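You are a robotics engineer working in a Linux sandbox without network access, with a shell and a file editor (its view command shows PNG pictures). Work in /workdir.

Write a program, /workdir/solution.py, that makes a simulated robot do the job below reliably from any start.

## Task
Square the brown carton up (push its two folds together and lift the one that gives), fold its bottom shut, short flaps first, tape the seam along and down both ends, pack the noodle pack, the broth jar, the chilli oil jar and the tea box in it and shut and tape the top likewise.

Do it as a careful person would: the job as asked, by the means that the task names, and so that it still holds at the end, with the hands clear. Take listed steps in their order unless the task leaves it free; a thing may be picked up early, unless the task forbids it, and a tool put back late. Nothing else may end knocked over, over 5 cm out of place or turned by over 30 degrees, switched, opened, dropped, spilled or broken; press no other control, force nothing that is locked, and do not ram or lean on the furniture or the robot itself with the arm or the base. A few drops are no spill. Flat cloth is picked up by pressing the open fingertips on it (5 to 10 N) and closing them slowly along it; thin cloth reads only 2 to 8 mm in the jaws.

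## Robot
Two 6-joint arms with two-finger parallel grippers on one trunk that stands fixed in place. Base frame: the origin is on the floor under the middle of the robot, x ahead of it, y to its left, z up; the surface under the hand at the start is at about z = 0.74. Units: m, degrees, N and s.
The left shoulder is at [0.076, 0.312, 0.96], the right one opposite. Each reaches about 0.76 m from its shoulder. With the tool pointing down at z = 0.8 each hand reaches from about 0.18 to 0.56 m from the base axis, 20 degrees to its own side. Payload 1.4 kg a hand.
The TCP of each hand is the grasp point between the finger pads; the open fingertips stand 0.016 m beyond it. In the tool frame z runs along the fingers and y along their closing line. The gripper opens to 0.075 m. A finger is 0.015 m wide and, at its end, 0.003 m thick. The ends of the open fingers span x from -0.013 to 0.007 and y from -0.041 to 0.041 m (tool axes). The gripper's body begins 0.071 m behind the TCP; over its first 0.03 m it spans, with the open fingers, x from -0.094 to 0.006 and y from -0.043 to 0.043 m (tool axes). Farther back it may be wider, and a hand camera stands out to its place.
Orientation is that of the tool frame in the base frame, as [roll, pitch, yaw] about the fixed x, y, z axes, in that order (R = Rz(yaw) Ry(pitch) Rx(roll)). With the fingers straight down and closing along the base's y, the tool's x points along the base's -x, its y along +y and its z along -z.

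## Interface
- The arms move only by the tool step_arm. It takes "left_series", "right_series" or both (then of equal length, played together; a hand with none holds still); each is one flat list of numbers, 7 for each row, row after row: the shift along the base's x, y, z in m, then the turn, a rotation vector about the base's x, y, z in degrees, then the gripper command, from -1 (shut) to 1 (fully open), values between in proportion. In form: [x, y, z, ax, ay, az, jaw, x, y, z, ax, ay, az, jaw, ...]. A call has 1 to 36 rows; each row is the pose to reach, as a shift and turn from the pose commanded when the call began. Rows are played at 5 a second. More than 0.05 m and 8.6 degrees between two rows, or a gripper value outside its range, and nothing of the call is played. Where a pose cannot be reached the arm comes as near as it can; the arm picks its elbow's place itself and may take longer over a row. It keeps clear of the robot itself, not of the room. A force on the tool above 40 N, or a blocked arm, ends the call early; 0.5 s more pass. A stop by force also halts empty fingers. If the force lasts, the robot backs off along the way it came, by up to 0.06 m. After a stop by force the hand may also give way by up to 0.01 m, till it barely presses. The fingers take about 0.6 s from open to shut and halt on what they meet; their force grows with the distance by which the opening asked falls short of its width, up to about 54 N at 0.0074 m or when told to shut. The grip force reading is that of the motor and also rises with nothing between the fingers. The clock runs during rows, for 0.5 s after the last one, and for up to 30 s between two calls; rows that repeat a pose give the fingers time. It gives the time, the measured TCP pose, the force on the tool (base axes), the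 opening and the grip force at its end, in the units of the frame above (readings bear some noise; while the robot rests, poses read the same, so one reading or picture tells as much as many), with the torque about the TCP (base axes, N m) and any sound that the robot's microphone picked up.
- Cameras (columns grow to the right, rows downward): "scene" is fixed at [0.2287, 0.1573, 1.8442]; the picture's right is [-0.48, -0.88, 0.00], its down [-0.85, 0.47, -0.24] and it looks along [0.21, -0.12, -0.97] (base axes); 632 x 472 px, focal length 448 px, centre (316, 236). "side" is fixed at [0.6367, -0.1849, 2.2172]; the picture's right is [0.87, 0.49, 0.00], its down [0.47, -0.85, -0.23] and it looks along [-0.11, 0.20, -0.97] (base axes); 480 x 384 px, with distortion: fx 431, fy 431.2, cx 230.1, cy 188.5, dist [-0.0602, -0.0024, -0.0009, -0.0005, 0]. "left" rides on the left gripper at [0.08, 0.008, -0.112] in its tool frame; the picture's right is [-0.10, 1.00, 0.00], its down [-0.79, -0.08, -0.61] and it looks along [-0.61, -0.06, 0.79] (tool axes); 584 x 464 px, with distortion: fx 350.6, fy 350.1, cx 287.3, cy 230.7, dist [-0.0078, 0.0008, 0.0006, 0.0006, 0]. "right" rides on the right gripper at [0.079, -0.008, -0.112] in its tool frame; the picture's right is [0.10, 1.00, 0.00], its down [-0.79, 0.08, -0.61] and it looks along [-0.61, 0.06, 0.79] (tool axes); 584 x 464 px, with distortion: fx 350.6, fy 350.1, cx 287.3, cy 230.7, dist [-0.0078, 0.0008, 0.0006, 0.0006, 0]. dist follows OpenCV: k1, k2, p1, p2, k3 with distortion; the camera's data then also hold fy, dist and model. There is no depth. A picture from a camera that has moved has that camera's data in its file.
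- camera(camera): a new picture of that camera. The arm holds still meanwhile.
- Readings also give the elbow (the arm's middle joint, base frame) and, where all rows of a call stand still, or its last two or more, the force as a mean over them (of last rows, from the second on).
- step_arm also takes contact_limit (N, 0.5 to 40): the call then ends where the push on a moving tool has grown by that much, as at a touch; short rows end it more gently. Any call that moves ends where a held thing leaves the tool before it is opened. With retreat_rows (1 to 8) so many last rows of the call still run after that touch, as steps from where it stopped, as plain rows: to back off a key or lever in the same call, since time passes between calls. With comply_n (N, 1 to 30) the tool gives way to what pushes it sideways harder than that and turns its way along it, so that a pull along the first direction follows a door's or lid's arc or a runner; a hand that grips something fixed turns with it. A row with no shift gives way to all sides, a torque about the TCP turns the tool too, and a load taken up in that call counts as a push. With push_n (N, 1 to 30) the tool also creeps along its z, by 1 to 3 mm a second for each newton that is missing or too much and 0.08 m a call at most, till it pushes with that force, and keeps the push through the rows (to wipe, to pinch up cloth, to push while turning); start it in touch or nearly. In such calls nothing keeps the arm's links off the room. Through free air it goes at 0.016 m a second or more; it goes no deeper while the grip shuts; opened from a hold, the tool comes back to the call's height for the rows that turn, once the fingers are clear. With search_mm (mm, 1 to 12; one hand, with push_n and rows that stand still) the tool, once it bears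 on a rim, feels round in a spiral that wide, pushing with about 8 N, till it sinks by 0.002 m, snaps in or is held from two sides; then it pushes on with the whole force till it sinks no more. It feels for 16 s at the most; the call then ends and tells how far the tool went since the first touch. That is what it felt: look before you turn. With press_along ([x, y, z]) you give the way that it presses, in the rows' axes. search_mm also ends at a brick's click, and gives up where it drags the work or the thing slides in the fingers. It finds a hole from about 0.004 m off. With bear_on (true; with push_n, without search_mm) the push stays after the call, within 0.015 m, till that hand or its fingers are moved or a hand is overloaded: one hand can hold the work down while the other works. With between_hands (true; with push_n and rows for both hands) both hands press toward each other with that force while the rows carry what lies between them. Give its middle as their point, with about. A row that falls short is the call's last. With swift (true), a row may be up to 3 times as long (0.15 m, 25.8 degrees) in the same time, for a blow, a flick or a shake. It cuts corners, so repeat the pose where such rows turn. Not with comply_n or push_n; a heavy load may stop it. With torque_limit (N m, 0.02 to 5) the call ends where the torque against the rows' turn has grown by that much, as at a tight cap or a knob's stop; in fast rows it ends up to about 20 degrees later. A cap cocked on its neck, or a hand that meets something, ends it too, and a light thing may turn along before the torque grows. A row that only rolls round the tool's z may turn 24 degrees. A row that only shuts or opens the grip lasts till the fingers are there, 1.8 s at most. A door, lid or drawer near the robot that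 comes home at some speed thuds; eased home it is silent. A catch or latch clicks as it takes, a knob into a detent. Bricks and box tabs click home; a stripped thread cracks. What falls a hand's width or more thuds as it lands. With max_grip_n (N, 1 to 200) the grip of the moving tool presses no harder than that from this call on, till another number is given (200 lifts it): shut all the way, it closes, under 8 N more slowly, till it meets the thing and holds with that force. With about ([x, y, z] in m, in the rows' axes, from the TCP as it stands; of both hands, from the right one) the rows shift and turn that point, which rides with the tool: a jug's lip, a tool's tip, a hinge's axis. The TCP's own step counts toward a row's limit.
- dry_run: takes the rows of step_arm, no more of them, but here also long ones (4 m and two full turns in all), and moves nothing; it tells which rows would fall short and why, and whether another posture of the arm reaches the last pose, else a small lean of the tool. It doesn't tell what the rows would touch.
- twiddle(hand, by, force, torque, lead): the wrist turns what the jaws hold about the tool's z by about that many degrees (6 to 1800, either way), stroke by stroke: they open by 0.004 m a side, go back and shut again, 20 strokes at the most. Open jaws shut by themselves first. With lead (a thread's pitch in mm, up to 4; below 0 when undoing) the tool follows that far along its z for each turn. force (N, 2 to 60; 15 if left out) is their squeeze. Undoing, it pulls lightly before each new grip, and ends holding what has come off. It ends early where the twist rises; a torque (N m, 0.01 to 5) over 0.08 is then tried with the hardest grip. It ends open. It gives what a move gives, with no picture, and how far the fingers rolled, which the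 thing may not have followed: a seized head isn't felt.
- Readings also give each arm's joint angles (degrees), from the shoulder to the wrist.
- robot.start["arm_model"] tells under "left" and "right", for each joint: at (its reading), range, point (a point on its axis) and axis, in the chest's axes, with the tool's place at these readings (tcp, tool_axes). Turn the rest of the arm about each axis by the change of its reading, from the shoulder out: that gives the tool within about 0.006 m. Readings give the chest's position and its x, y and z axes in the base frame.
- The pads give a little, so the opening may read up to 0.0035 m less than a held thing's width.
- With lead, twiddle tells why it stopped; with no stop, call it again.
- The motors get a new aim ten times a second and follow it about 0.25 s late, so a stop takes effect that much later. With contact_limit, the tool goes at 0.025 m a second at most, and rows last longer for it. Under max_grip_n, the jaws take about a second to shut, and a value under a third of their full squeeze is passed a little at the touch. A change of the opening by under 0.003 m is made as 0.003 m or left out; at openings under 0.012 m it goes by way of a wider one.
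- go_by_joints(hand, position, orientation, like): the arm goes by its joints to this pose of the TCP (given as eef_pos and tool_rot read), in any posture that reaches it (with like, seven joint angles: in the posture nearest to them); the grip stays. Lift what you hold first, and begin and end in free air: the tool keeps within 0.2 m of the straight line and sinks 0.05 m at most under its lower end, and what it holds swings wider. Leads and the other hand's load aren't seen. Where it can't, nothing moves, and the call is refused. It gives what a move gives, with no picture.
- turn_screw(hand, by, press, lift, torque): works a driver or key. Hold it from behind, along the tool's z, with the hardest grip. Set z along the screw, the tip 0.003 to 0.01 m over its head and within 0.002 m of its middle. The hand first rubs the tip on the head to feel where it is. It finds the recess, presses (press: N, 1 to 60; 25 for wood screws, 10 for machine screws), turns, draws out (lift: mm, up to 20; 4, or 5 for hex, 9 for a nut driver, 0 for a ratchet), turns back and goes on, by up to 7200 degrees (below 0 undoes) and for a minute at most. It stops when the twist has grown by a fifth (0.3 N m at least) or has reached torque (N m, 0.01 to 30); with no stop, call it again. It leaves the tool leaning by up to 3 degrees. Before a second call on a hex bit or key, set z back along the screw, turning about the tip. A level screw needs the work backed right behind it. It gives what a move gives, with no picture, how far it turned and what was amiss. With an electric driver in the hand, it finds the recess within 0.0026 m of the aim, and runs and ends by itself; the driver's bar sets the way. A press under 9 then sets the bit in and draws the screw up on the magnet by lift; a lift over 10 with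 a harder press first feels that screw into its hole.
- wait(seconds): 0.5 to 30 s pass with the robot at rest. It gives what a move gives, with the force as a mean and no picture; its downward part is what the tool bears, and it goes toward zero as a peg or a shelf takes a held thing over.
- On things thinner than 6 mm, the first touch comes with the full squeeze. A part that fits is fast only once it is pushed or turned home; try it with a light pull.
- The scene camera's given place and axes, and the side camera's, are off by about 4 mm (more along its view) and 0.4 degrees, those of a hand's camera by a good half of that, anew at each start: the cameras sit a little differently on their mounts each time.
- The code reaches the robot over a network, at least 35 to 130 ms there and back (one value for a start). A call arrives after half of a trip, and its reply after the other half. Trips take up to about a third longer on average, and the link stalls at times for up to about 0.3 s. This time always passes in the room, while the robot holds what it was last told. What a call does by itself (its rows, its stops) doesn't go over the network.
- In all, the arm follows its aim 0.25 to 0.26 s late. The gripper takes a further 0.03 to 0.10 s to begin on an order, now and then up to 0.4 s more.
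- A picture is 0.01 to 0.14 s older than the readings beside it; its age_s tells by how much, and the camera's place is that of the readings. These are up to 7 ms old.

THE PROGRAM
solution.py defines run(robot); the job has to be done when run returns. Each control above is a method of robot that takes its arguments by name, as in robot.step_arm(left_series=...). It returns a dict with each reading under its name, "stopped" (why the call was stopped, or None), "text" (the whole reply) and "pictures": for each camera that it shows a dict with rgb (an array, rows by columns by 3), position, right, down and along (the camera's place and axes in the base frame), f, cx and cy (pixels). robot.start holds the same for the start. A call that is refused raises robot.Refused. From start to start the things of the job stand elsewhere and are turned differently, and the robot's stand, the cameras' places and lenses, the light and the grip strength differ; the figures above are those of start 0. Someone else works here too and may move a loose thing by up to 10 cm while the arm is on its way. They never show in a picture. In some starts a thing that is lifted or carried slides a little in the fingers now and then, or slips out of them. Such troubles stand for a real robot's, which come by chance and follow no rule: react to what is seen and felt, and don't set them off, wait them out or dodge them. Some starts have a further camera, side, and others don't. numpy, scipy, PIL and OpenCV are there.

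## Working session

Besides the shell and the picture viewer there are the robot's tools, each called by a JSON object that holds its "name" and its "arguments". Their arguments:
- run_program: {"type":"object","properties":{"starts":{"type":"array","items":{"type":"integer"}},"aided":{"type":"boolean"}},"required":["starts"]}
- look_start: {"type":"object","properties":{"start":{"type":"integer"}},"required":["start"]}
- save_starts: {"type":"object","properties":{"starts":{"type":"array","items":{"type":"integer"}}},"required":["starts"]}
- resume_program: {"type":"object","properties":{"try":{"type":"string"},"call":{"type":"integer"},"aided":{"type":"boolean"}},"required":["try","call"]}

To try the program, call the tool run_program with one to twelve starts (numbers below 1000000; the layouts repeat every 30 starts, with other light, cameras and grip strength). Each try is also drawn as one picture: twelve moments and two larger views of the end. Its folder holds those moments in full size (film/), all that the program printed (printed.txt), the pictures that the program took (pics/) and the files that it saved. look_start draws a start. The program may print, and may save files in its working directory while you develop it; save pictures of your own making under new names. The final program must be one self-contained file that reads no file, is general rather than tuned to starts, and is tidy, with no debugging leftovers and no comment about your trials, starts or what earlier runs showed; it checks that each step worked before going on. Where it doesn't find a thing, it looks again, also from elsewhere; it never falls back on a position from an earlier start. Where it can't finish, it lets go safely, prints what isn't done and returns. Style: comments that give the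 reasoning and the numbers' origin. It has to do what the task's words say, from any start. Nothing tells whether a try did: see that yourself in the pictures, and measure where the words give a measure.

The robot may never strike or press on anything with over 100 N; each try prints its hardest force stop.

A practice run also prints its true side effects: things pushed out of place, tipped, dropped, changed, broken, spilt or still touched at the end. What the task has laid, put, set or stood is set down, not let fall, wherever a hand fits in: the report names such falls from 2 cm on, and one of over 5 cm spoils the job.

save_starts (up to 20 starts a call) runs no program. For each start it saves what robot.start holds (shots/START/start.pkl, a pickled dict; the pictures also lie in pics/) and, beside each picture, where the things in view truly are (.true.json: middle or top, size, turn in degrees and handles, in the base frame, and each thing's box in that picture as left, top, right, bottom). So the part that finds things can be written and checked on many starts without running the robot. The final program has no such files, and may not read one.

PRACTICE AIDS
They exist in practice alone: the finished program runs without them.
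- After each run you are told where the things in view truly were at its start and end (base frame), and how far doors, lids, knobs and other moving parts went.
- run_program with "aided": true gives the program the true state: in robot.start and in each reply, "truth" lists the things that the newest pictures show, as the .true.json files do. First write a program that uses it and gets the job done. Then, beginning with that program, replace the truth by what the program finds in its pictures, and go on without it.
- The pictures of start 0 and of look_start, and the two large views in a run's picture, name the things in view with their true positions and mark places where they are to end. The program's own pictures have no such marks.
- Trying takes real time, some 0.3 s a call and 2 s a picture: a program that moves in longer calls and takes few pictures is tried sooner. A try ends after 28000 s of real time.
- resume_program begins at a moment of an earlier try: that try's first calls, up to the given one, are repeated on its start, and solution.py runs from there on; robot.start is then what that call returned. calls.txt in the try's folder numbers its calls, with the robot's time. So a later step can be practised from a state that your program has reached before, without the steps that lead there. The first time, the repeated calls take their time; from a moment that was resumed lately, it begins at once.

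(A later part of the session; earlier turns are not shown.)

```bash
cd /workdir && cat src/g_handle.py src/e_plan.py
```

```text
# ---------------------------------------------------------------- picking and placing

# The gun in its own axes: the roller, its centre of weight, and the handle just behind the roll.
ROLLER, GUN_WEIGHT, HANDLE = vec(0.141, -0.05, 0), vec(0.012, -0.005, 0.005), vec(-0.044, -0.0174, 0.004)


class Grasp:
    """A pose of the TCP in a thing's axes, with the width between the jaws there."""

    def __init__(self, p, R, width, spare=0.03):
        self.pose, self.width, self.open = (p, R), width, min(0.075, width + spare)


def grasps(thing):
    """The ways to take a thing by two of its sides, the steepest first."""
    if thing.name == 'tape gun':
        return [Grasp(HANDLE - back * X, tool(Ry(-tilt) @ -Z, side * X), 0.022) for back in (0, 0.025)
                for tilt in (10, 15, 25, 35, 42) for side in (-1, 1)]
    found = []
    for tilt in sorted(range(-165, 181, 15), key=abs) + [22, -22, 38, -38, 52, -52]:
        fingers = Ry(-tilt) @ -Z
        # The TCP goes 18 mm in from where the fingers' line enters the thing.
        depth = (thing.size / 2 / np.maximum(abs(fingers), 1e-6)).min() - 0.018
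        found += [Grasp(-depth * fingers, tool(fingers, side * cross(fingers, Y)), thing.size[1]) for side in (1, -1)]
    # At the end of its reach the hand lies so flat that only a grip near the top keeps the camera up.
    edge = vec(-0.008 if not thing.period else 0.018 - thing.size[0] / 2, 0, thing.size[2] / 2 - 0.01)
    return found + [Grasp(edge, tool(Ry(-tilt) @ -Z, -X), thing.size[1]) for tilt in (45, 50, 55, 59, 62)]


def alike(thing, pose, askew=(0,)):
    """The poses in which a thing looks the same as in a given one, or is askew by some degrees."""
    return [(pose[0], Rz(b) @ pose[1] @ Rz(a)) for a in np.arange(0, 360, thing.period or 10) for b in askew]


def ease(room, pose, grasp, touching=False):
    """Degrees of slack with which a hand takes a thing at a pose, comes and goes; 0 if it cannot."""
    p, R = compose(pose, grasp.pose)
    if R[2, 2] > -0.4 or abs(R[2, 1]) > 0.3:
        return 0
    joints = []
    for there in (p, p - 0.05 * R[:, 2], p + 0.03 * Z):
        joints.append(room.hand.solve(there, R))
        if slack(joints[-1]) < (4 if there is p else -4):
            return 0
    if not touching and any((room.gaps(q, grasp.open) < (0.008, 0.03, 0.005)).any() for q in joints[:2]):
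        return 0
    return slack(joints[0])


def easiest(room, poses, grasp):
    return max(((ease(room, pose, grasp), pose) for pose in poses), key=lambda e: e[0])


def fits(scene, thing, pose):
    """Whether a thing would have 3 cm to spare all round at a pose."""
    points = placed([thing.dots], *pose)[0]
    return all(Solid(part).gap(points, 0) > 0.03 for part in scene.parts(thing))


def places(scene, thing, side, avoid=()):
    """Free upright poses on one side of the table, within the bounds that the stand leaves."""
    solids = [Solid(p) for p in scene.parts(thing)]
    for x, y in itertools.product(np.arange(0.28, 0.68, 0.02), side * np.arange(0.2, 0.5, 0.02)):
        for yaw in np.arange(0, thing.period or 1, 10):
            pose = vec(x, y, TABLE + thing.size[2] / 2), Rz(yaw)
            points = placed([thing.dots], *pose)[0]
            low, high = points.min(0), points.max(0)
            if (low[0] > 0.245 and high[0] < 0.69 and low[1] > scene.sides[0] + 0.01 and high[1] < scene.sides[1] - 0.01
                    and all(s.gap(points, 0) > 0.003 for s in avoid)
                    and all(s.gap(points, 0) > 0.03 for s in solids if (s.low < high + 0.03).all() and (s.high > low - 0.03).all())):
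                yield pose


def beyond(thing, pose=None):
    """The leaflet is at least this far, if a hand keeps to the robot's side of a thing."""
    return max(0.66, placed([thing.dots], *(pose or thing.pose()))[0][:, 0].max() + 0.03)


def plan_move(scene, hand, thing, goals, back=0):
    """For the first of some goals that can be reached: the pose taken, the grasp, the pose left."""
    room, starts = scene.room(hand, thing, back=max(back, beyond(thing))), []
    # Where no square grip is in reach, the shutting jaws turn a packet toward themselves.
    for askew in [(0,)] + [(-a, a) for a in (10, 20, 28) if thing.period in (90, 180)]:
        starts = starts or [(grasp, pose) for grasp in grasps(thing)
                            for merit, pose in [easiest(room, alike(thing, thing.pose(), askew), grasp)] if merit]
    for goal in goals if starts else ():
        for grasp, start in starts:
            merit, end = easiest(room, alike(thing, goal), grasp)
            if merit:
                return start, grasp, end
    return None


def plan_staging(scene, hand, thing, wanted, near, area):
    """A move to a place outside an area and near a point, where the thing can be taken as wanted."""
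    room = scene.room(hand, thing)
    spots = sorted(places(scene, thing, hand.sign, area), key=lambda pose: norm(pose[0][:2] - near))
    return plan_move(scene, hand, thing, (spot for spot in spots if not wanted
                                          or any(easiest(room, alike(thing, spot), g)[0] > 12 for g in wanted)))


def pick(scene, hand, thing, pose, grasp):
    """Take a thing and lift it; False if it has to be planned anew, because it was not there."""
    hand.point = TCP
    p, R = compose(pose, grasp.pose)
    scene.reach({hand: (p - 0.05 * R[:, 2], R)}, jaw=opening(0.075 if thing.size[1] < 0.06 else grasp.open),
                back=beyond(thing))
    # A last look from close by tells where it is against the fingers, and whether it was moved.
    before, yaw = thing.centre, thing.yaw
    fit = scene.follow(thing, [scene.shoot(scene.cameras[hand.side], thing)], thing.spread)
    if fit.good:
        thing.state = fit.state
    elif norm(thing.missed - before) > 0.01:        # else it has been found here again since
        thing.missed = before
        scene.locate(thing)
    turned = wrap(thing.yaw - yaw, thing.period) if thing.period else 0
    if norm(thing.centre - before) > 0.015 or abs(turned) > 10:
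        return False
    pose = thing.centre + fit.good * 0.8 * fit.sag * Z, Rz(turned) @ pose[1]
    p, R = compose(pose, grasp.pose)
    hand.go(To(p - 0.04 * R[:, 2], R, jaw=opening(grasp.open)), To(p, speed=0.08))
    if norm(hand.at - hand.aim) < 0.018:            # else a finger has landed on it
        scene.rig.settle(hand)
        # The gun needs the hardest grip against its overhang; packets and jars need little.
        hand.go(To(jaw=-1, time=1.0), rest=0.4, max_grip_n=200 if thing is scene.gun else 12)
    if hand.jaw > -1 or not grasp.width - 0.012 < hand.width < grasp.width + 0.005:
        hand.go(To(jaw=opening(grasp.open), time=0.8), To(p - 0.05 * R[:, 2]))
        return False
    # Shutting centres the thing between the jaws.
    centre, axes = compose(inverse(hand.tcp), pose)
    nominal = inverse(grasp.pose)
    thing.grip = vec(centre[0], nominal[0][1], centre[2]), nominal[1]
    hand.held, thing.taken = thing, thing.taken + [pose]
    thing.gauged = scene.gauge(hand) if thing is scene.gun else None
    hand.load = thing.weight, compose(thing.grip, (GUN_WEIGHT if thing is scene.gun else TCP, np.eye(3)))[0]
    hand.go(To(p + 0.03 * Z, speed=0.06))
    if not hand.holds:
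        raise Slipped
    return True


def forget_load(hand):
    if hand.held:
        hand.held.grip = None
    hand.held, hand.load = None, (0.0, TCP)


def release(scene, hand, pose, width):
    """Set down what the hand holds, just below it, and open the jaws to a width."""
    thing, (p, R) = hand.held, compose(pose, inverse(hand.held.grip))
    hand.go(To(p + 0.006 * Z, R, speed=0.06), To(p, push=-1.5 * Z, speed=0.03), rest=0.4)
    if not hand.holds:
        raise Slipped
    thing.rest = np.eye(3)
    thing.put(pose[0], heading(pose[1][:, 0]))
    forget_load(hand)
    hand.go(To(hand.at, push=0 * Z, time=0.4), To(jaw=opening(width), time=0.6), rest=0.4)


def put_down(scene, hand, pose, grasp):
    hand.point = TCP
    p, R = compose(pose, inverse(hand.held.grip))
    scene.reach({hand: (p + 0.03 * Z, R)}, back=max(beyond(hand.held), beyond(hand.held, pose)))
    release(scene, hand, pose, grasp.open)
    hand.go(To(p - 0.05 * R[:, 2] + 0.01 * Z, speed=0.1))


def put_aside(scene, hand, near, best=()):
    """Set what a hand holds down: at a best pose, out of the way near a point, or where it was taken."""
    thing = hand.held
    room, grasp = scene.room(hand, thing), Grasp(*inverse(thing.grip), hand.width)
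    spots = [pose for pose in best if fits(scene, thing, pose)] + sorted(
        places(scene, thing, hand.sign, work_area(scene)), key=lambda pose: norm(pose[0][:2] - near))
    put_down(scene, hand, next((spot for spot in spots if ease(room, spot, grasp) > 8), thing.pose()), grasp)


def retrying(scene, hand, thing, step):
    """Repeat a step with a thing until it says that it is done; find the thing anew after a mishap."""
    for _ in range(8):
        try:
            if step():
                return
        except (Slipped, Lost):
            forget_load(hand)
            hand.point = TCP
            hand.go(To(hand.aim + 0.03 * Z, push=0 * Z, jaw=1))
            scene.rest(hand)
            scene.find([thing], [scene.shoot(c) for c in scene.fixed + [scene.cameras[hand.side]]], [hand])
    raise Stuck(f'the {thing.name} cannot be handled')


def carry_out(scene, hand, thing, plan):
    start, grasp, end = plan
    if not pick(scene, hand, thing, start, grasp):
        return False
    put_down(scene, hand, end, grasp)
    return True


def plan_pick(scene, hand, thing, wanted):
    room = scene.room(hand, thing, back=beyond(thing))
    return next(((pose, grasp) for grasp in wanted
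                 for merit, pose in [easiest(room, alike(thing, thing.pose()), grasp)] if merit), None)


def take(scene, hand, thing, wanted, near, area=()):
    """Get a thing into the hand in a wanted grasp, setting it down near a point first if need be."""
    plan = plan_pick(scene, hand, thing, wanted)
    if plan:
        return pick(scene, hand, thing, *plan)
    plan = plan_staging(scene, hand, thing, wanted, near, area)
    if not plan:
        raise Stuck(f'the {thing.name} is out of reach')
    carry_out(scene, hand, thing, plan)
    return False


def hand_for(scene, thing):
    """The packets stand on the left, the jars and the gun on the right."""
    return scene.left if thing.period in (90, 180) else scene.right


def work_area(scene):
    """Where carton and hands will go: squared and turned over, swung round, taped, and pulled in."""
    carton, heights = scene.carton, (0.6, 0.9)
    area = [block((0.18, 0.56), (-0.365, 0.365), heights), drum(*FLAT_AT[:2], heights, 0.47),
            drum(0.6, -0.125, heights, 0.2), drum(*TAPE_AT[:2], heights, 0.34)]
    if carton.state[SHEAR] < 20:
        corners = np.vstack(carton.parts()) - carton.centre
        area.append(np.vstack([level(c, z) + 1.1 * corners for c in (carton.centre, FLAT_AT) for z in heights]))
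    return [Solid(part) for part in area]


def packing_grasps(thing):
    """From above and shallow, so that the hand fits into the carton: (tilt, off the middle, depth)."""
    tilt, off, depth = {'noodle pack': (-3, 0.018, 0.004), 'broth jar': (10, 0, 0.015),
                        'chilli oil jar': (11, 0, 0.01), 'tea box': (12, 0, 0.01)}[thing.name]
    return [Grasp(vec(off, 0, thing.size[2] / 2 - depth), tool(Ry(-tilt) @ -Z, -X), thing.size[1])]


def in_area(thing, pose, area):
    return any(s.gap(placed([thing.dots], *pose)[0], 0) < -0.008 for s in area)


def plan_aside(scene, thing, area):
    hand = hand_for(scene, thing)
    if thing is scene.gun:
        # Where the jars have taken all the room, it goes back to a place that it came from.
        plans = (plan_move(scene, hand, thing, [pose], beyond(thing, pose)) for pose in thing.taken[::-1]
                 if fits(scene, thing, pose) and not in_area(thing, pose, area))
        return plan_staging(scene, hand, thing, [], vec(0.42, -0.45), area) or next(filter(None, plans), None)
    # Best is a place near the robot, from which it can later be taken from straight above.
    near = vec(0.3, 0.45 * hand.sign)
    return (plan_staging(scene, hand, thing, packing_grasps(thing), near, area)
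            or plan_staging(scene, hand, thing, [], near, area))


def clear_away(scene):
    """Move the things that stand where the carton will be worked on to the sides."""
    area = work_area(scene)
    for _ in range(12):
        things = [scene.gun] + sorted((t for t in scene.goods if t in scene.known), key=lambda t: t.centre[0])
        things = [t for t in things if in_area(t, t.pose(), area)]
        if not things:
            return
        thing = next((t for t in things if plan_aside(scene, t, area)), None)
        if not thing:
            raise Stuck(f'there is no room for the {things[0].name}')

        def step():
            plan = plan_aside(scene, thing, area)
            return not plan or carry_out(scene, hand_for(scene, thing), thing, plan)
        retrying(scene, hand_for(scene, thing), thing, step)
    raise Stuck('the table cannot be cleared')


# ---------------------------------------------------------------- keeping clear


class Solid:
    """A convex obstacle."""

    def __init__(self, corners):
        self.planes = np.unique(np.round(ConvexHull(corners).equations, 6), axis=0)
        self.low, self.high = corners.min(0), corners.max(0)

    def gap(self, points, radii):
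        return float((self.heights(points).max(1) - radii).min())

    def heights(self, points):
        return points @ self.planes[:, :3].T + self.planes[:, 3]

    def hides(self, points, eye):
        """For each point, whether the line from it to an eye passes through the solid."""
        here, there = self.heights(points), self.heights(eye)
        cuts = here / (here - there + 1e-12)
        return np.where(here > there, cuts, 0).max(-1).clip(0) < np.where(here < there, cuts, 1).min(-1)


# The robot's own stand, pole and shoulders, which it refuses to come near.
STAND = [Solid(part) for part in (block((-0.3, 0.17), (-0.45, 0.45), (0.6, 0.865)), drum(-0.04, 0, (0.8, 2), 0.09),
                                  drum(0.06, 0.3, (0.8, 1.02), 0.13), drum(0.06, -0.3, (0.8, 1.02), 0.13))]
HAND_DOTS = {}


def body(hand, q, width):
    """Balls that cover the arm from the elbow on, the hand, and what it holds."""
    step = int(round(width / 0.005))
    if step not in HAND_DOTS:
        HAND_DOTS[step] = dots(gripper(step * 0.005), 0.02)
    points = HAND_DOTS[step]
    if hand.held:
        points = np.vstack([points, placed([hand.held.dots], *hand.held.grip)[0]])
    p, R = hand.pose(q)
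    centres, radii = limbs(hand.side, q + hand.error[:6])
    return np.vstack([centres[6:], p + points @ R.T]), np.r_[radii[6:], np.zeros(len(points))]


class Room:
    """What one arm has to keep clear of."""

    # From things and from the other arm; and from the table enough to pass over a packet or a
    # jar, in case someone has moved one.
    MARGIN = vec(0.02, 0.05, 0.085)

    def __init__(self, hand, parts, other, sides, back):
        # Beyond the things stands the leaflet, leaning back, and there may be walls at the sides.
        bounds = [np.vstack([block((back, 1.5), (-1, 1), (TABLE,)), block((back + 0.12, 1.5), (-1, 1), (1.04,))]),
                  block((-1, 2), (-2, sides[0] + 0.015), (0, 2)), block((-1, 2), (sides[1] - 0.015, 2), (0, 2))]
        self.hand, self.solids = hand, STAND + [Solid(p) for p in bounds + parts]
        self.margin = np.r_[np.full(len(self.solids), self.MARGIN[0]), self.MARGIN[1],
                            0.03 if hand.held else self.MARGIN[2]]                  # a load goes low
        self.other = None if other is None else body(other, other.q, other.width)

    def all_gaps(self, q, width):
        """Clearances from each solid, from the other arm and from the table, up to 0.1 m."""
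        points, radii = body(self.hand, q, width)
        low, high = points.min(0) - 0.1, points.max(0) + 0.1
        things = [s.gap(points, radii) if (s.low < high).all() and (s.high > low).all() else 0.1 for s in self.solids]
        arm = 0.1
        if self.other and abs(np.median(self.other[0][:, 1]) - np.median(points[:, 1])) < 0.6:
            arm = (cdist(points[::2], self.other[0][::2]) - radii[::2, None] - self.other[1][::2]).min()
        return np.minimum(np.r_[things, arm, (points[:, 2] - radii).min() - TABLE], 0.1)

    def gaps(self, q, width):
        """Clearances from the nearest solid, from the other arm and from the table."""
        gaps = self.all_gaps(q, width)
        return np.r_[gaps[:-2].min(), gaps[-2:]]

    def route(self, start, goal, width):
        """The shortest clear route by way of poses near the straight one, else by scattered ones, or None."""
        hand, ends = self.hand, [(q, self.all_gaps(q, width)) for q in (start, goal)]

        @functools.cache
        def clear(a, b, care):
            """Whether a swing keeps a share of the margins; near the ends, as much as these have."""
            steps = np.linspace(a, b, int(stride(vec(*a), vec(*b)) / 0.025) + 2)[:0:-1]
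            for q in (q for first in range(4) for q in steps[first::4]):
                need = np.minimum.reduce([care * self.margin] + [gaps + 0.1 * care * stride(q, end) for end, gaps in ends])
                if (self.all_gaps(q, width) < need - 0.004).any():
                    return False
            return True

        def ways_out(q):
            p, R = hand.pose(q)
            side = hand.sign * Y
            shifts = [0.06 * Z, 0.13 * Z, 0.22 * Z, -0.07 * R[:, 2], 0.1 * (Z - R[:, 2]), 0.08 * (Z + side),
                      0.08 * (Z - side), 0.1 * Z - 0.18 * side, 0.08 * (Z - X), 0.16 * Z + 0.1 * (side - X)]
            found = [hand.solve(p + shift, R) for shift in shifts]
            # Where the tool cannot keep its direction, the shoulder alone lifts it.
            found += [q - vec(0, 15, 0, 0, 0, 0), q - vec(0, 25, 10, 0, 0, 0)]
            return [[]] + [[w] for w in found if slack(w) > 3]

        def shortest(middles, care):
            routes = [[start] + a + b + c + [goal] for a, b, c in itertools.product(outs, middles, ins)]
            routes.sort(key=lambda r: sum(stride(a, b) + 0.03 for a, b in zip(r, r[1:])))
            return next((r[1:] for r in routes if all(clear(tuple(a), tuple(b), care) for a, b in zip(r, r[1:]))), None)

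        def scattered():
            tried = (start + goal) / 2 + np.random.default_rng(0).normal(size=(600, 6)) * (20 + abs(goal - start) / 4)
            return [[q] for q in tried if slack(q) > 3 and (self.all_gaps(q, width) > self.margin).all()][:60]
        outs, near, ins = ways_out(start), ways_out((start + goal) / 2) + [[resting(hand)]], ways_out(goal)
        return shortest(near, 1) or shortest(near, 0.5) or shortest(scattered(), 0.5)


def stride(a, b):
    """About how far the hand goes between two sets of joint angles (each with its lever in m)."""
    return norm(np.radians(b - a) * vec(0.4, 0.4, 0.35, 0.25, 0.18, 0.12))


def resting(hand):
    """Joint angles with the hand raised and aside, out of the cameras' way."""
    return ik(hand.side, vec(0.3, 0.39 * hand.sign, 1.03), Rz(20 * hand.sign) @ Ry(-10) @ DOWN)


def viewpoints(room, target, distances, count, rng):
    """Joint angles, clear of everything, from which the hand's camera sees a point from above."""
    hand, found = room.hand, []
    # The fingers leave the view free from 4 to 37 degrees off their own direction.
    sight = tool(vec(-sind(22), 0, cosd(22)), X)
    for _ in range(60 * count):
        ray = unit(np.r_[rng.normal(size=2) * 0.6, -1])
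        R = tool(ray, rng.normal(size=3)) @ sight.T
        q = hand.solve(target - rng.uniform(*distances) * ray - R @ vec(0.08, 0, -0.112), R)
        if ray[2] < -0.6 and slack(q) > 8 and (room.gaps(q, hand.width) >= Room.MARGIN + 0.01).all():
            found.append(q)
            if len(found) == count:
                break
    return found
```

```bash
cd /workdir && cat dev/lib.py dev/ed.py dev/lg.py; grep -n "" runs/081_start14/notes.txt | sed -n 1,200p | cut -c1-220 | tail -45
```

```text
import glob,pickle,json,sys,time
for _f in sorted(glob.glob('/workdir/src/[a-z]_*.py')): exec(compile(open(_f).read(),_f,'exec'))
np.set_printoptions(precision=3, suppress=True, linewidth=200)
class Fake:
    def __init__(s,start): s.start=start
def shot(s):
    d=pickle.load(open(f'/workdir/shots/{s}/start.pkl','rb')); T={}
    for f in glob.glob(f'/workdir/shots/{s}/pics/*.true.json'):
        for t in json.load(open(f))['things']: T[t['name']]=t
    return d,T
def draw(v,rgb,things=(),k=1,reach=.004):
    im=cv2.resize((255*(rgb[:,:,::-1]/255.)**.7).astype(np.uint8),None,fx=k,fy=k,interpolation=cv2.INTER_CUBIC); h=cv2.resize(v.hidden,None,fx=k,fy=k,interpolation=0)>0; im[h]=im[h]*.7+(70,0,0)
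    for t in things:
        for p in v.outline(t)[1]: cv2.circle(im,tuple(np.round((p+.5)*k-.5).astype(int).tolist()),1,(0,255,0),-1)
        for p in v.match(t,t.state,reach)[1]: im[int((p[1]+.5)*k),int((p[0]+.5)*k)]=(0,0,255)
    return im
def sheet(ims,c,name='m'):
    H=max(i.shape[0] for i in ims);W=max(i.shape[1] for i in ims)
    ims=[np.pad(i,((0,H-i.shape[0]),(0,W-i.shape[1]),(0,0))) for i in ims]
    while len(ims)%c: ims.append(ims[0]*0)
    cv2.imwrite(f'/workdir/dev/img/{name}.png',np.vstack([np.hstack(ims[i:i+c]) for i in range(0,len(ims),c)]))
_d=open('/workdir/src/dev.py').read(); exec(_d[_d.index('def freeze'):_d.index('def checkpoint')])
def logof(run): return pickle.load(open(glob.glob(f'/workdir/runs/{run}')[0]+'/log.pkl','rb'))
def ckof(run,name):
    n,b,x=pickle.load(open(f'/workdir/runs/{run}/ck_{name}.pkl','rb')); return thaw(Fake({}),b)
def replay(run,n,cal=None):
    """scene as it was when picture n was taken, the view, the rgb and the truth"""
    e=[e for k,name,a,e in logof(run) if k==n][0]; f=glob.glob(f'/workdir/runs/{run}/c{n:04d}_*.jpg')[0]; name=f.split('_')[-1][:-4]
    sc=thaw(Fake({}),e['scene']); rgb=cv2.imread(f)[:,:,::-1]
    if cal:
        for k,c in sc.cameras.items(): c.error[:]=cal.cameras[k].error; c.white=cal.cameras[k].white
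    c=sc.cameras[name]; v=View(c,sc.hands,c.joints(e['cam']) if c.hand else None).develop(rgb)
    return sc,v,rgb,{t['name']:t for t in e.get('truth',[])}
def pics(run): return [k for k,name,a,e in logof(run) if name=='camera']
def crop(v,im,t,r,K,size=230):
    r=int(v.scale(t.centre)*r); c=v.pixels(t.centre).astype(int)
    return cv2.resize(np.pad(im,((r*K,r*K),(r*K,r*K),(0,0)))[c[1]*K:(c[1]+2*r)*K,c[0]*K:(c[0]+2*r)*K],(size,size),interpolation=cv2.INTER_AREA)
def sub(f,a,b):
    f='/workdir/src/'+f if '/' not in f else f
    s=open(f).read(); assert s.count(a)==1,(f,a,s.count(a)); open(f,'w').write(s.replace(a,b))
def cut(f,a,b,new):
    f='/workdir/src/'+f if '/' not in f else f
    s=open(f).read(); i=s.index(a); j=s.index(b,i+1) if b else len(s); open(f,'w').write(s[:i]+new+s[j:])
# lg.py run a b : compact log of calls a..b
import re
exec(open('/workdir/dev/lib.py').read())
for n,name,k,e in logof(sys.argv[1]):
    if not int(sys.argv[2])<=n<=int(sys.argv[3]): continue
    T={t['name'].replace('brown carton ',''):t for t in e.get('truth',[])}
    o=f"{n} {name[:4]}"
    if name!='camera':
        o+=f" t{e['clock']:.0f}"
        for s in ('left','right'):
            if name=='step_arm' and s+'_series' not in k: continue
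            o+=f" {s[0]}{np.round(np.array(e[s+'_eef_pos'])*1000).astype(int)} F{np.round(e[s+'_contact_force']).astype(int)}"
    for kk,v in T.items():
        if 'wall' in kk and 'now' in v: o+=f" sh{180-v['now'] if 'back' in kk else v['now']:.0f}"; break
    i=T.get('inside')
    if i: o+=f" in{np.round(np.array(i['top'])*1000).astype(int)} {i['yaw']:.0f}"
    o+=' '+' '.join(f"{''.join(w[0] for w in kk.split()[:2])}={v['now']:.0f}" for kk,v in sorted(T.items()) if 'flap' in kk and abs(v.get('now',0))>2.5)
    print(re.sub(r' +',' ',o).replace('[ ','['))
1:== survey call 47 t=95 cpu=17
2: car [3 1]1 tap ? noo [5 3]-0 bro [5 3] chi [5 4] tea [10  7]3
3:== clear call 84 t=183 cpu=21
4: car [3 1]1 tap [78  3]-166 noo [8 9]-0 bro [10 -1] chi [6 5] tea [10  7]3
5:(86) lying [467, 142, -204, 2, 0, 0, 0, 0, 0, 0, 0, 0] shear 2 in [0.544, 0.147, 0.813] 155.0  sup 1.00 n409 d[0.8 0.7 0.1 0. ]
6:(98) lying [418, -2, -197, 2, 0, 0, 0, 0, 0, 0, 0, 0] shear 2 in [0.495, 0.013, 0.813] 163.0  sup 0.98 n320 d[0.5 0.6 0.1 0. ]
7:(108) lying [417, 13, -136, 2, 0, 0, 0, 0, 0, 0, 0, 0] shear 2 in [0.439, 0.089, 0.814] -136.0  sup 0.88 n208 d[0.7 1.  0.1 0. ]
8:(119) lying [421, 6, -89, 2, 0, 0, 0, 0, 0, 0, 0, 0] shear 2 in [0.376, 0.075, 0.814] -89.0  sup 1.00 n214 d[0.8 0.9 0.2 0. ]
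9:tips 2 -0.1 -2.5
10:tips 2 -0.2 -0.8
11:tips 2 -0.2 -0.8
12:tips 4 0.0 -0.5
13:tips 9 0.3 -0.1
14:radius 136.64784085664886 [  -3.572 -105.289   88.998] [ 0.032 -1.536 -0.489] (133) lying [421, 6, -89, 2, 0, 0, 0, 0, 0, 0, 0, 0] shear 43 in [0.376, 0.075, 0.813] -92.0 
15:(139) lying [431, 70, -93, 91, 0, 0, 0, 0, 0, 0, 0, 0] shear 92 in [0.387, 0.068, 0.813] -92.0  sup 0.98 n322 d[0.7 0.8 0.2 0.3]
16:== square call 139 t=304 cpu=23
17:(147) bottom up [351, 8, -92, 82, 1, -1, -2, 2, 0, 0, 0, 0] shear 83 in [0.347, 0.013, 0.896] -91.0  sup 0.98 n230 d[0.8 0.9 0.3 0.4]
18:== stood call 147 t=330 cpu=24
19:(157) bottom up [352, 3, -96, 98, 1, -1, -2, 2, 0, 0, 0, 0] shear 98 in [0.347, -0.011, 0.896] -95.0  sup 0.75 n210 d[0.6 0.6 0.1 0.4]
20:(165) bottom up [351, 1, -87, 82, 1, -1, -2, 2, 0, 0, 0, 0] shear 80 in [0.346, 0.009, 0.896] -86.0  sup 0.75 n234 d[0.7 0.5 0.2 0.4]
21:[ 0.8 -2.8 -1.3] [ 1.4 -1.7  3.8] [-0.2  1.1 -0.5] [-4.7  5.5  3. ]  66 in [0.339, 0.027, 0.896] -63.0 lb=6 rb=6
22:[0.2 0.2 0.9] [-2.1 -1.8 -4.4] [0.1 0.4 0.5] [-3.2 -0.4 -3.8]  52 in [0.326, 0.037, 0.896] -45.0 lb=3 rb=4
23:[ 1.  -1.1  0.2] [-3.8  2.7 -1.3] [-0.3  1.5 -0.7] [ 4.3 -2.   2.9]  42 in [0.313, 0.046, 0.896] -36.0 bb=-4
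24:[ 0.9 -1.1 -0.6] [ 1.7 -1.8  2.4] [-0.6  1.5 -2.9] [5.  3.4 7.7]  35 in [0.291, 0.049, 0.896] -26.0 bb=-4
25:[ 1.6 -2.4 -4.7] [ 2.8 -4.1 10.4] [-0.4  2.9 -7.9] [ 7.6  1.8 14.8]  30 in [0.29, 0.053, 0.896] -25.0 bb=-4
26:[ 0.4 -0.7 -2.1] [ 3.5  1.1 -5.8] [-0.5 -1.   2.6] [-15.5  -6.6 -32.6]  30 in [0.291, 0.051, 0.896] -21.0 bb=-4 rb=3
27:[ 0.5 -1.4 -4.4] [ 3.2 -0.5  4.5] [0.6 0.2 2.1] [-7.8 -3.7 -1. ]  22 bb=-4 rb=3
28:[ 0.5 -0.6 -5. ] [ 0.7 -1.5  1.4] [ 1.2  0.8 -2.5] [ 2.8  6.5 13. ]  15 bb=-3
29:[ 0.6 -0.4 -6.8] [ 2.3 -3.2  4.4] [ 1.6  0.8 -6.2] [ 4.2  5.2 10.8]  12 in [0.279, 0.056, 0.896] -7.0 bb=-3
30:[  1.   -0.3 -10.1] [ 3.2 -6.1  8.1] [ 1.8  0.  -8.7] [4.2 6.9 8.5]  8 bb=-3 bt=-3 ft=-3
31:[  1.8   0.  -15.4] [ 3.5 -9.3  9.9] [  2.4  -0.7 -13.1] [ 4.3  8.7 10.7]  7 bt=-4 ft=-3
32:[  2.2  -0.3 -16.6] [ 3.7 -9.7 10.1] [  2.8  -0.8 -15.8] [ 4.4  9.3 10.6]  7 bt=-5 ft=-3
33:[  2.3  -0.6 -16.5] [ 3.9 -9.9 10. ] [  2.6  -0.7 -15.6] [ 4.4  9.5 10.3]  7 bt=-5 ft=-4
34:[  2.5  -0.8 -16.5] [ 4.1 -9.9 10.2] [  2.5  -0.8 -15.6] [ 4.4  9.6 10.3]  6 bb=-3 bt=-5 ft=-4
35:[  2.5  -0.9 -16.4] [ 4.2 -9.9 10. ] [  2.4  -0.8 -15.6] [ 4.5  9.7 10.2]  6 bb=-3 bt=-5 ft=-4
36:[  2.5  -0.9 -16.3] [  4.2 -10.1  10. ] [  2.3  -0.9 -15.5] [ 4.5  9.8 10.1]  6 bb=-3 bt=-5 ft=-4 rb=3
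37:[  2.6  -1.  -16.2] [  4.2 -10.2   9.9] [  2.3  -0.9 -15.6] [ 4.5  9.4 10.2]  6 bb=-3 bt=-5 ft=-4 rb=3
38:17:3/1 34:1/1 45:1/2 56:2/3 60:5/8 95:2/3 108:5/2 113:5/3 118:7/6 122:10/9 122:16/13 122:17/16 122:17/16 122:17/16 122:17/16 122:16/16 122:16/16
39:(187) bottom up [351, 1, -87, 82, 1, -1, -2, 2, 0, 0, 0, 0] shear 2 in [0.277, 0.063, 0.893] -4.0 bb=-5 bt=-10 rb=5
```

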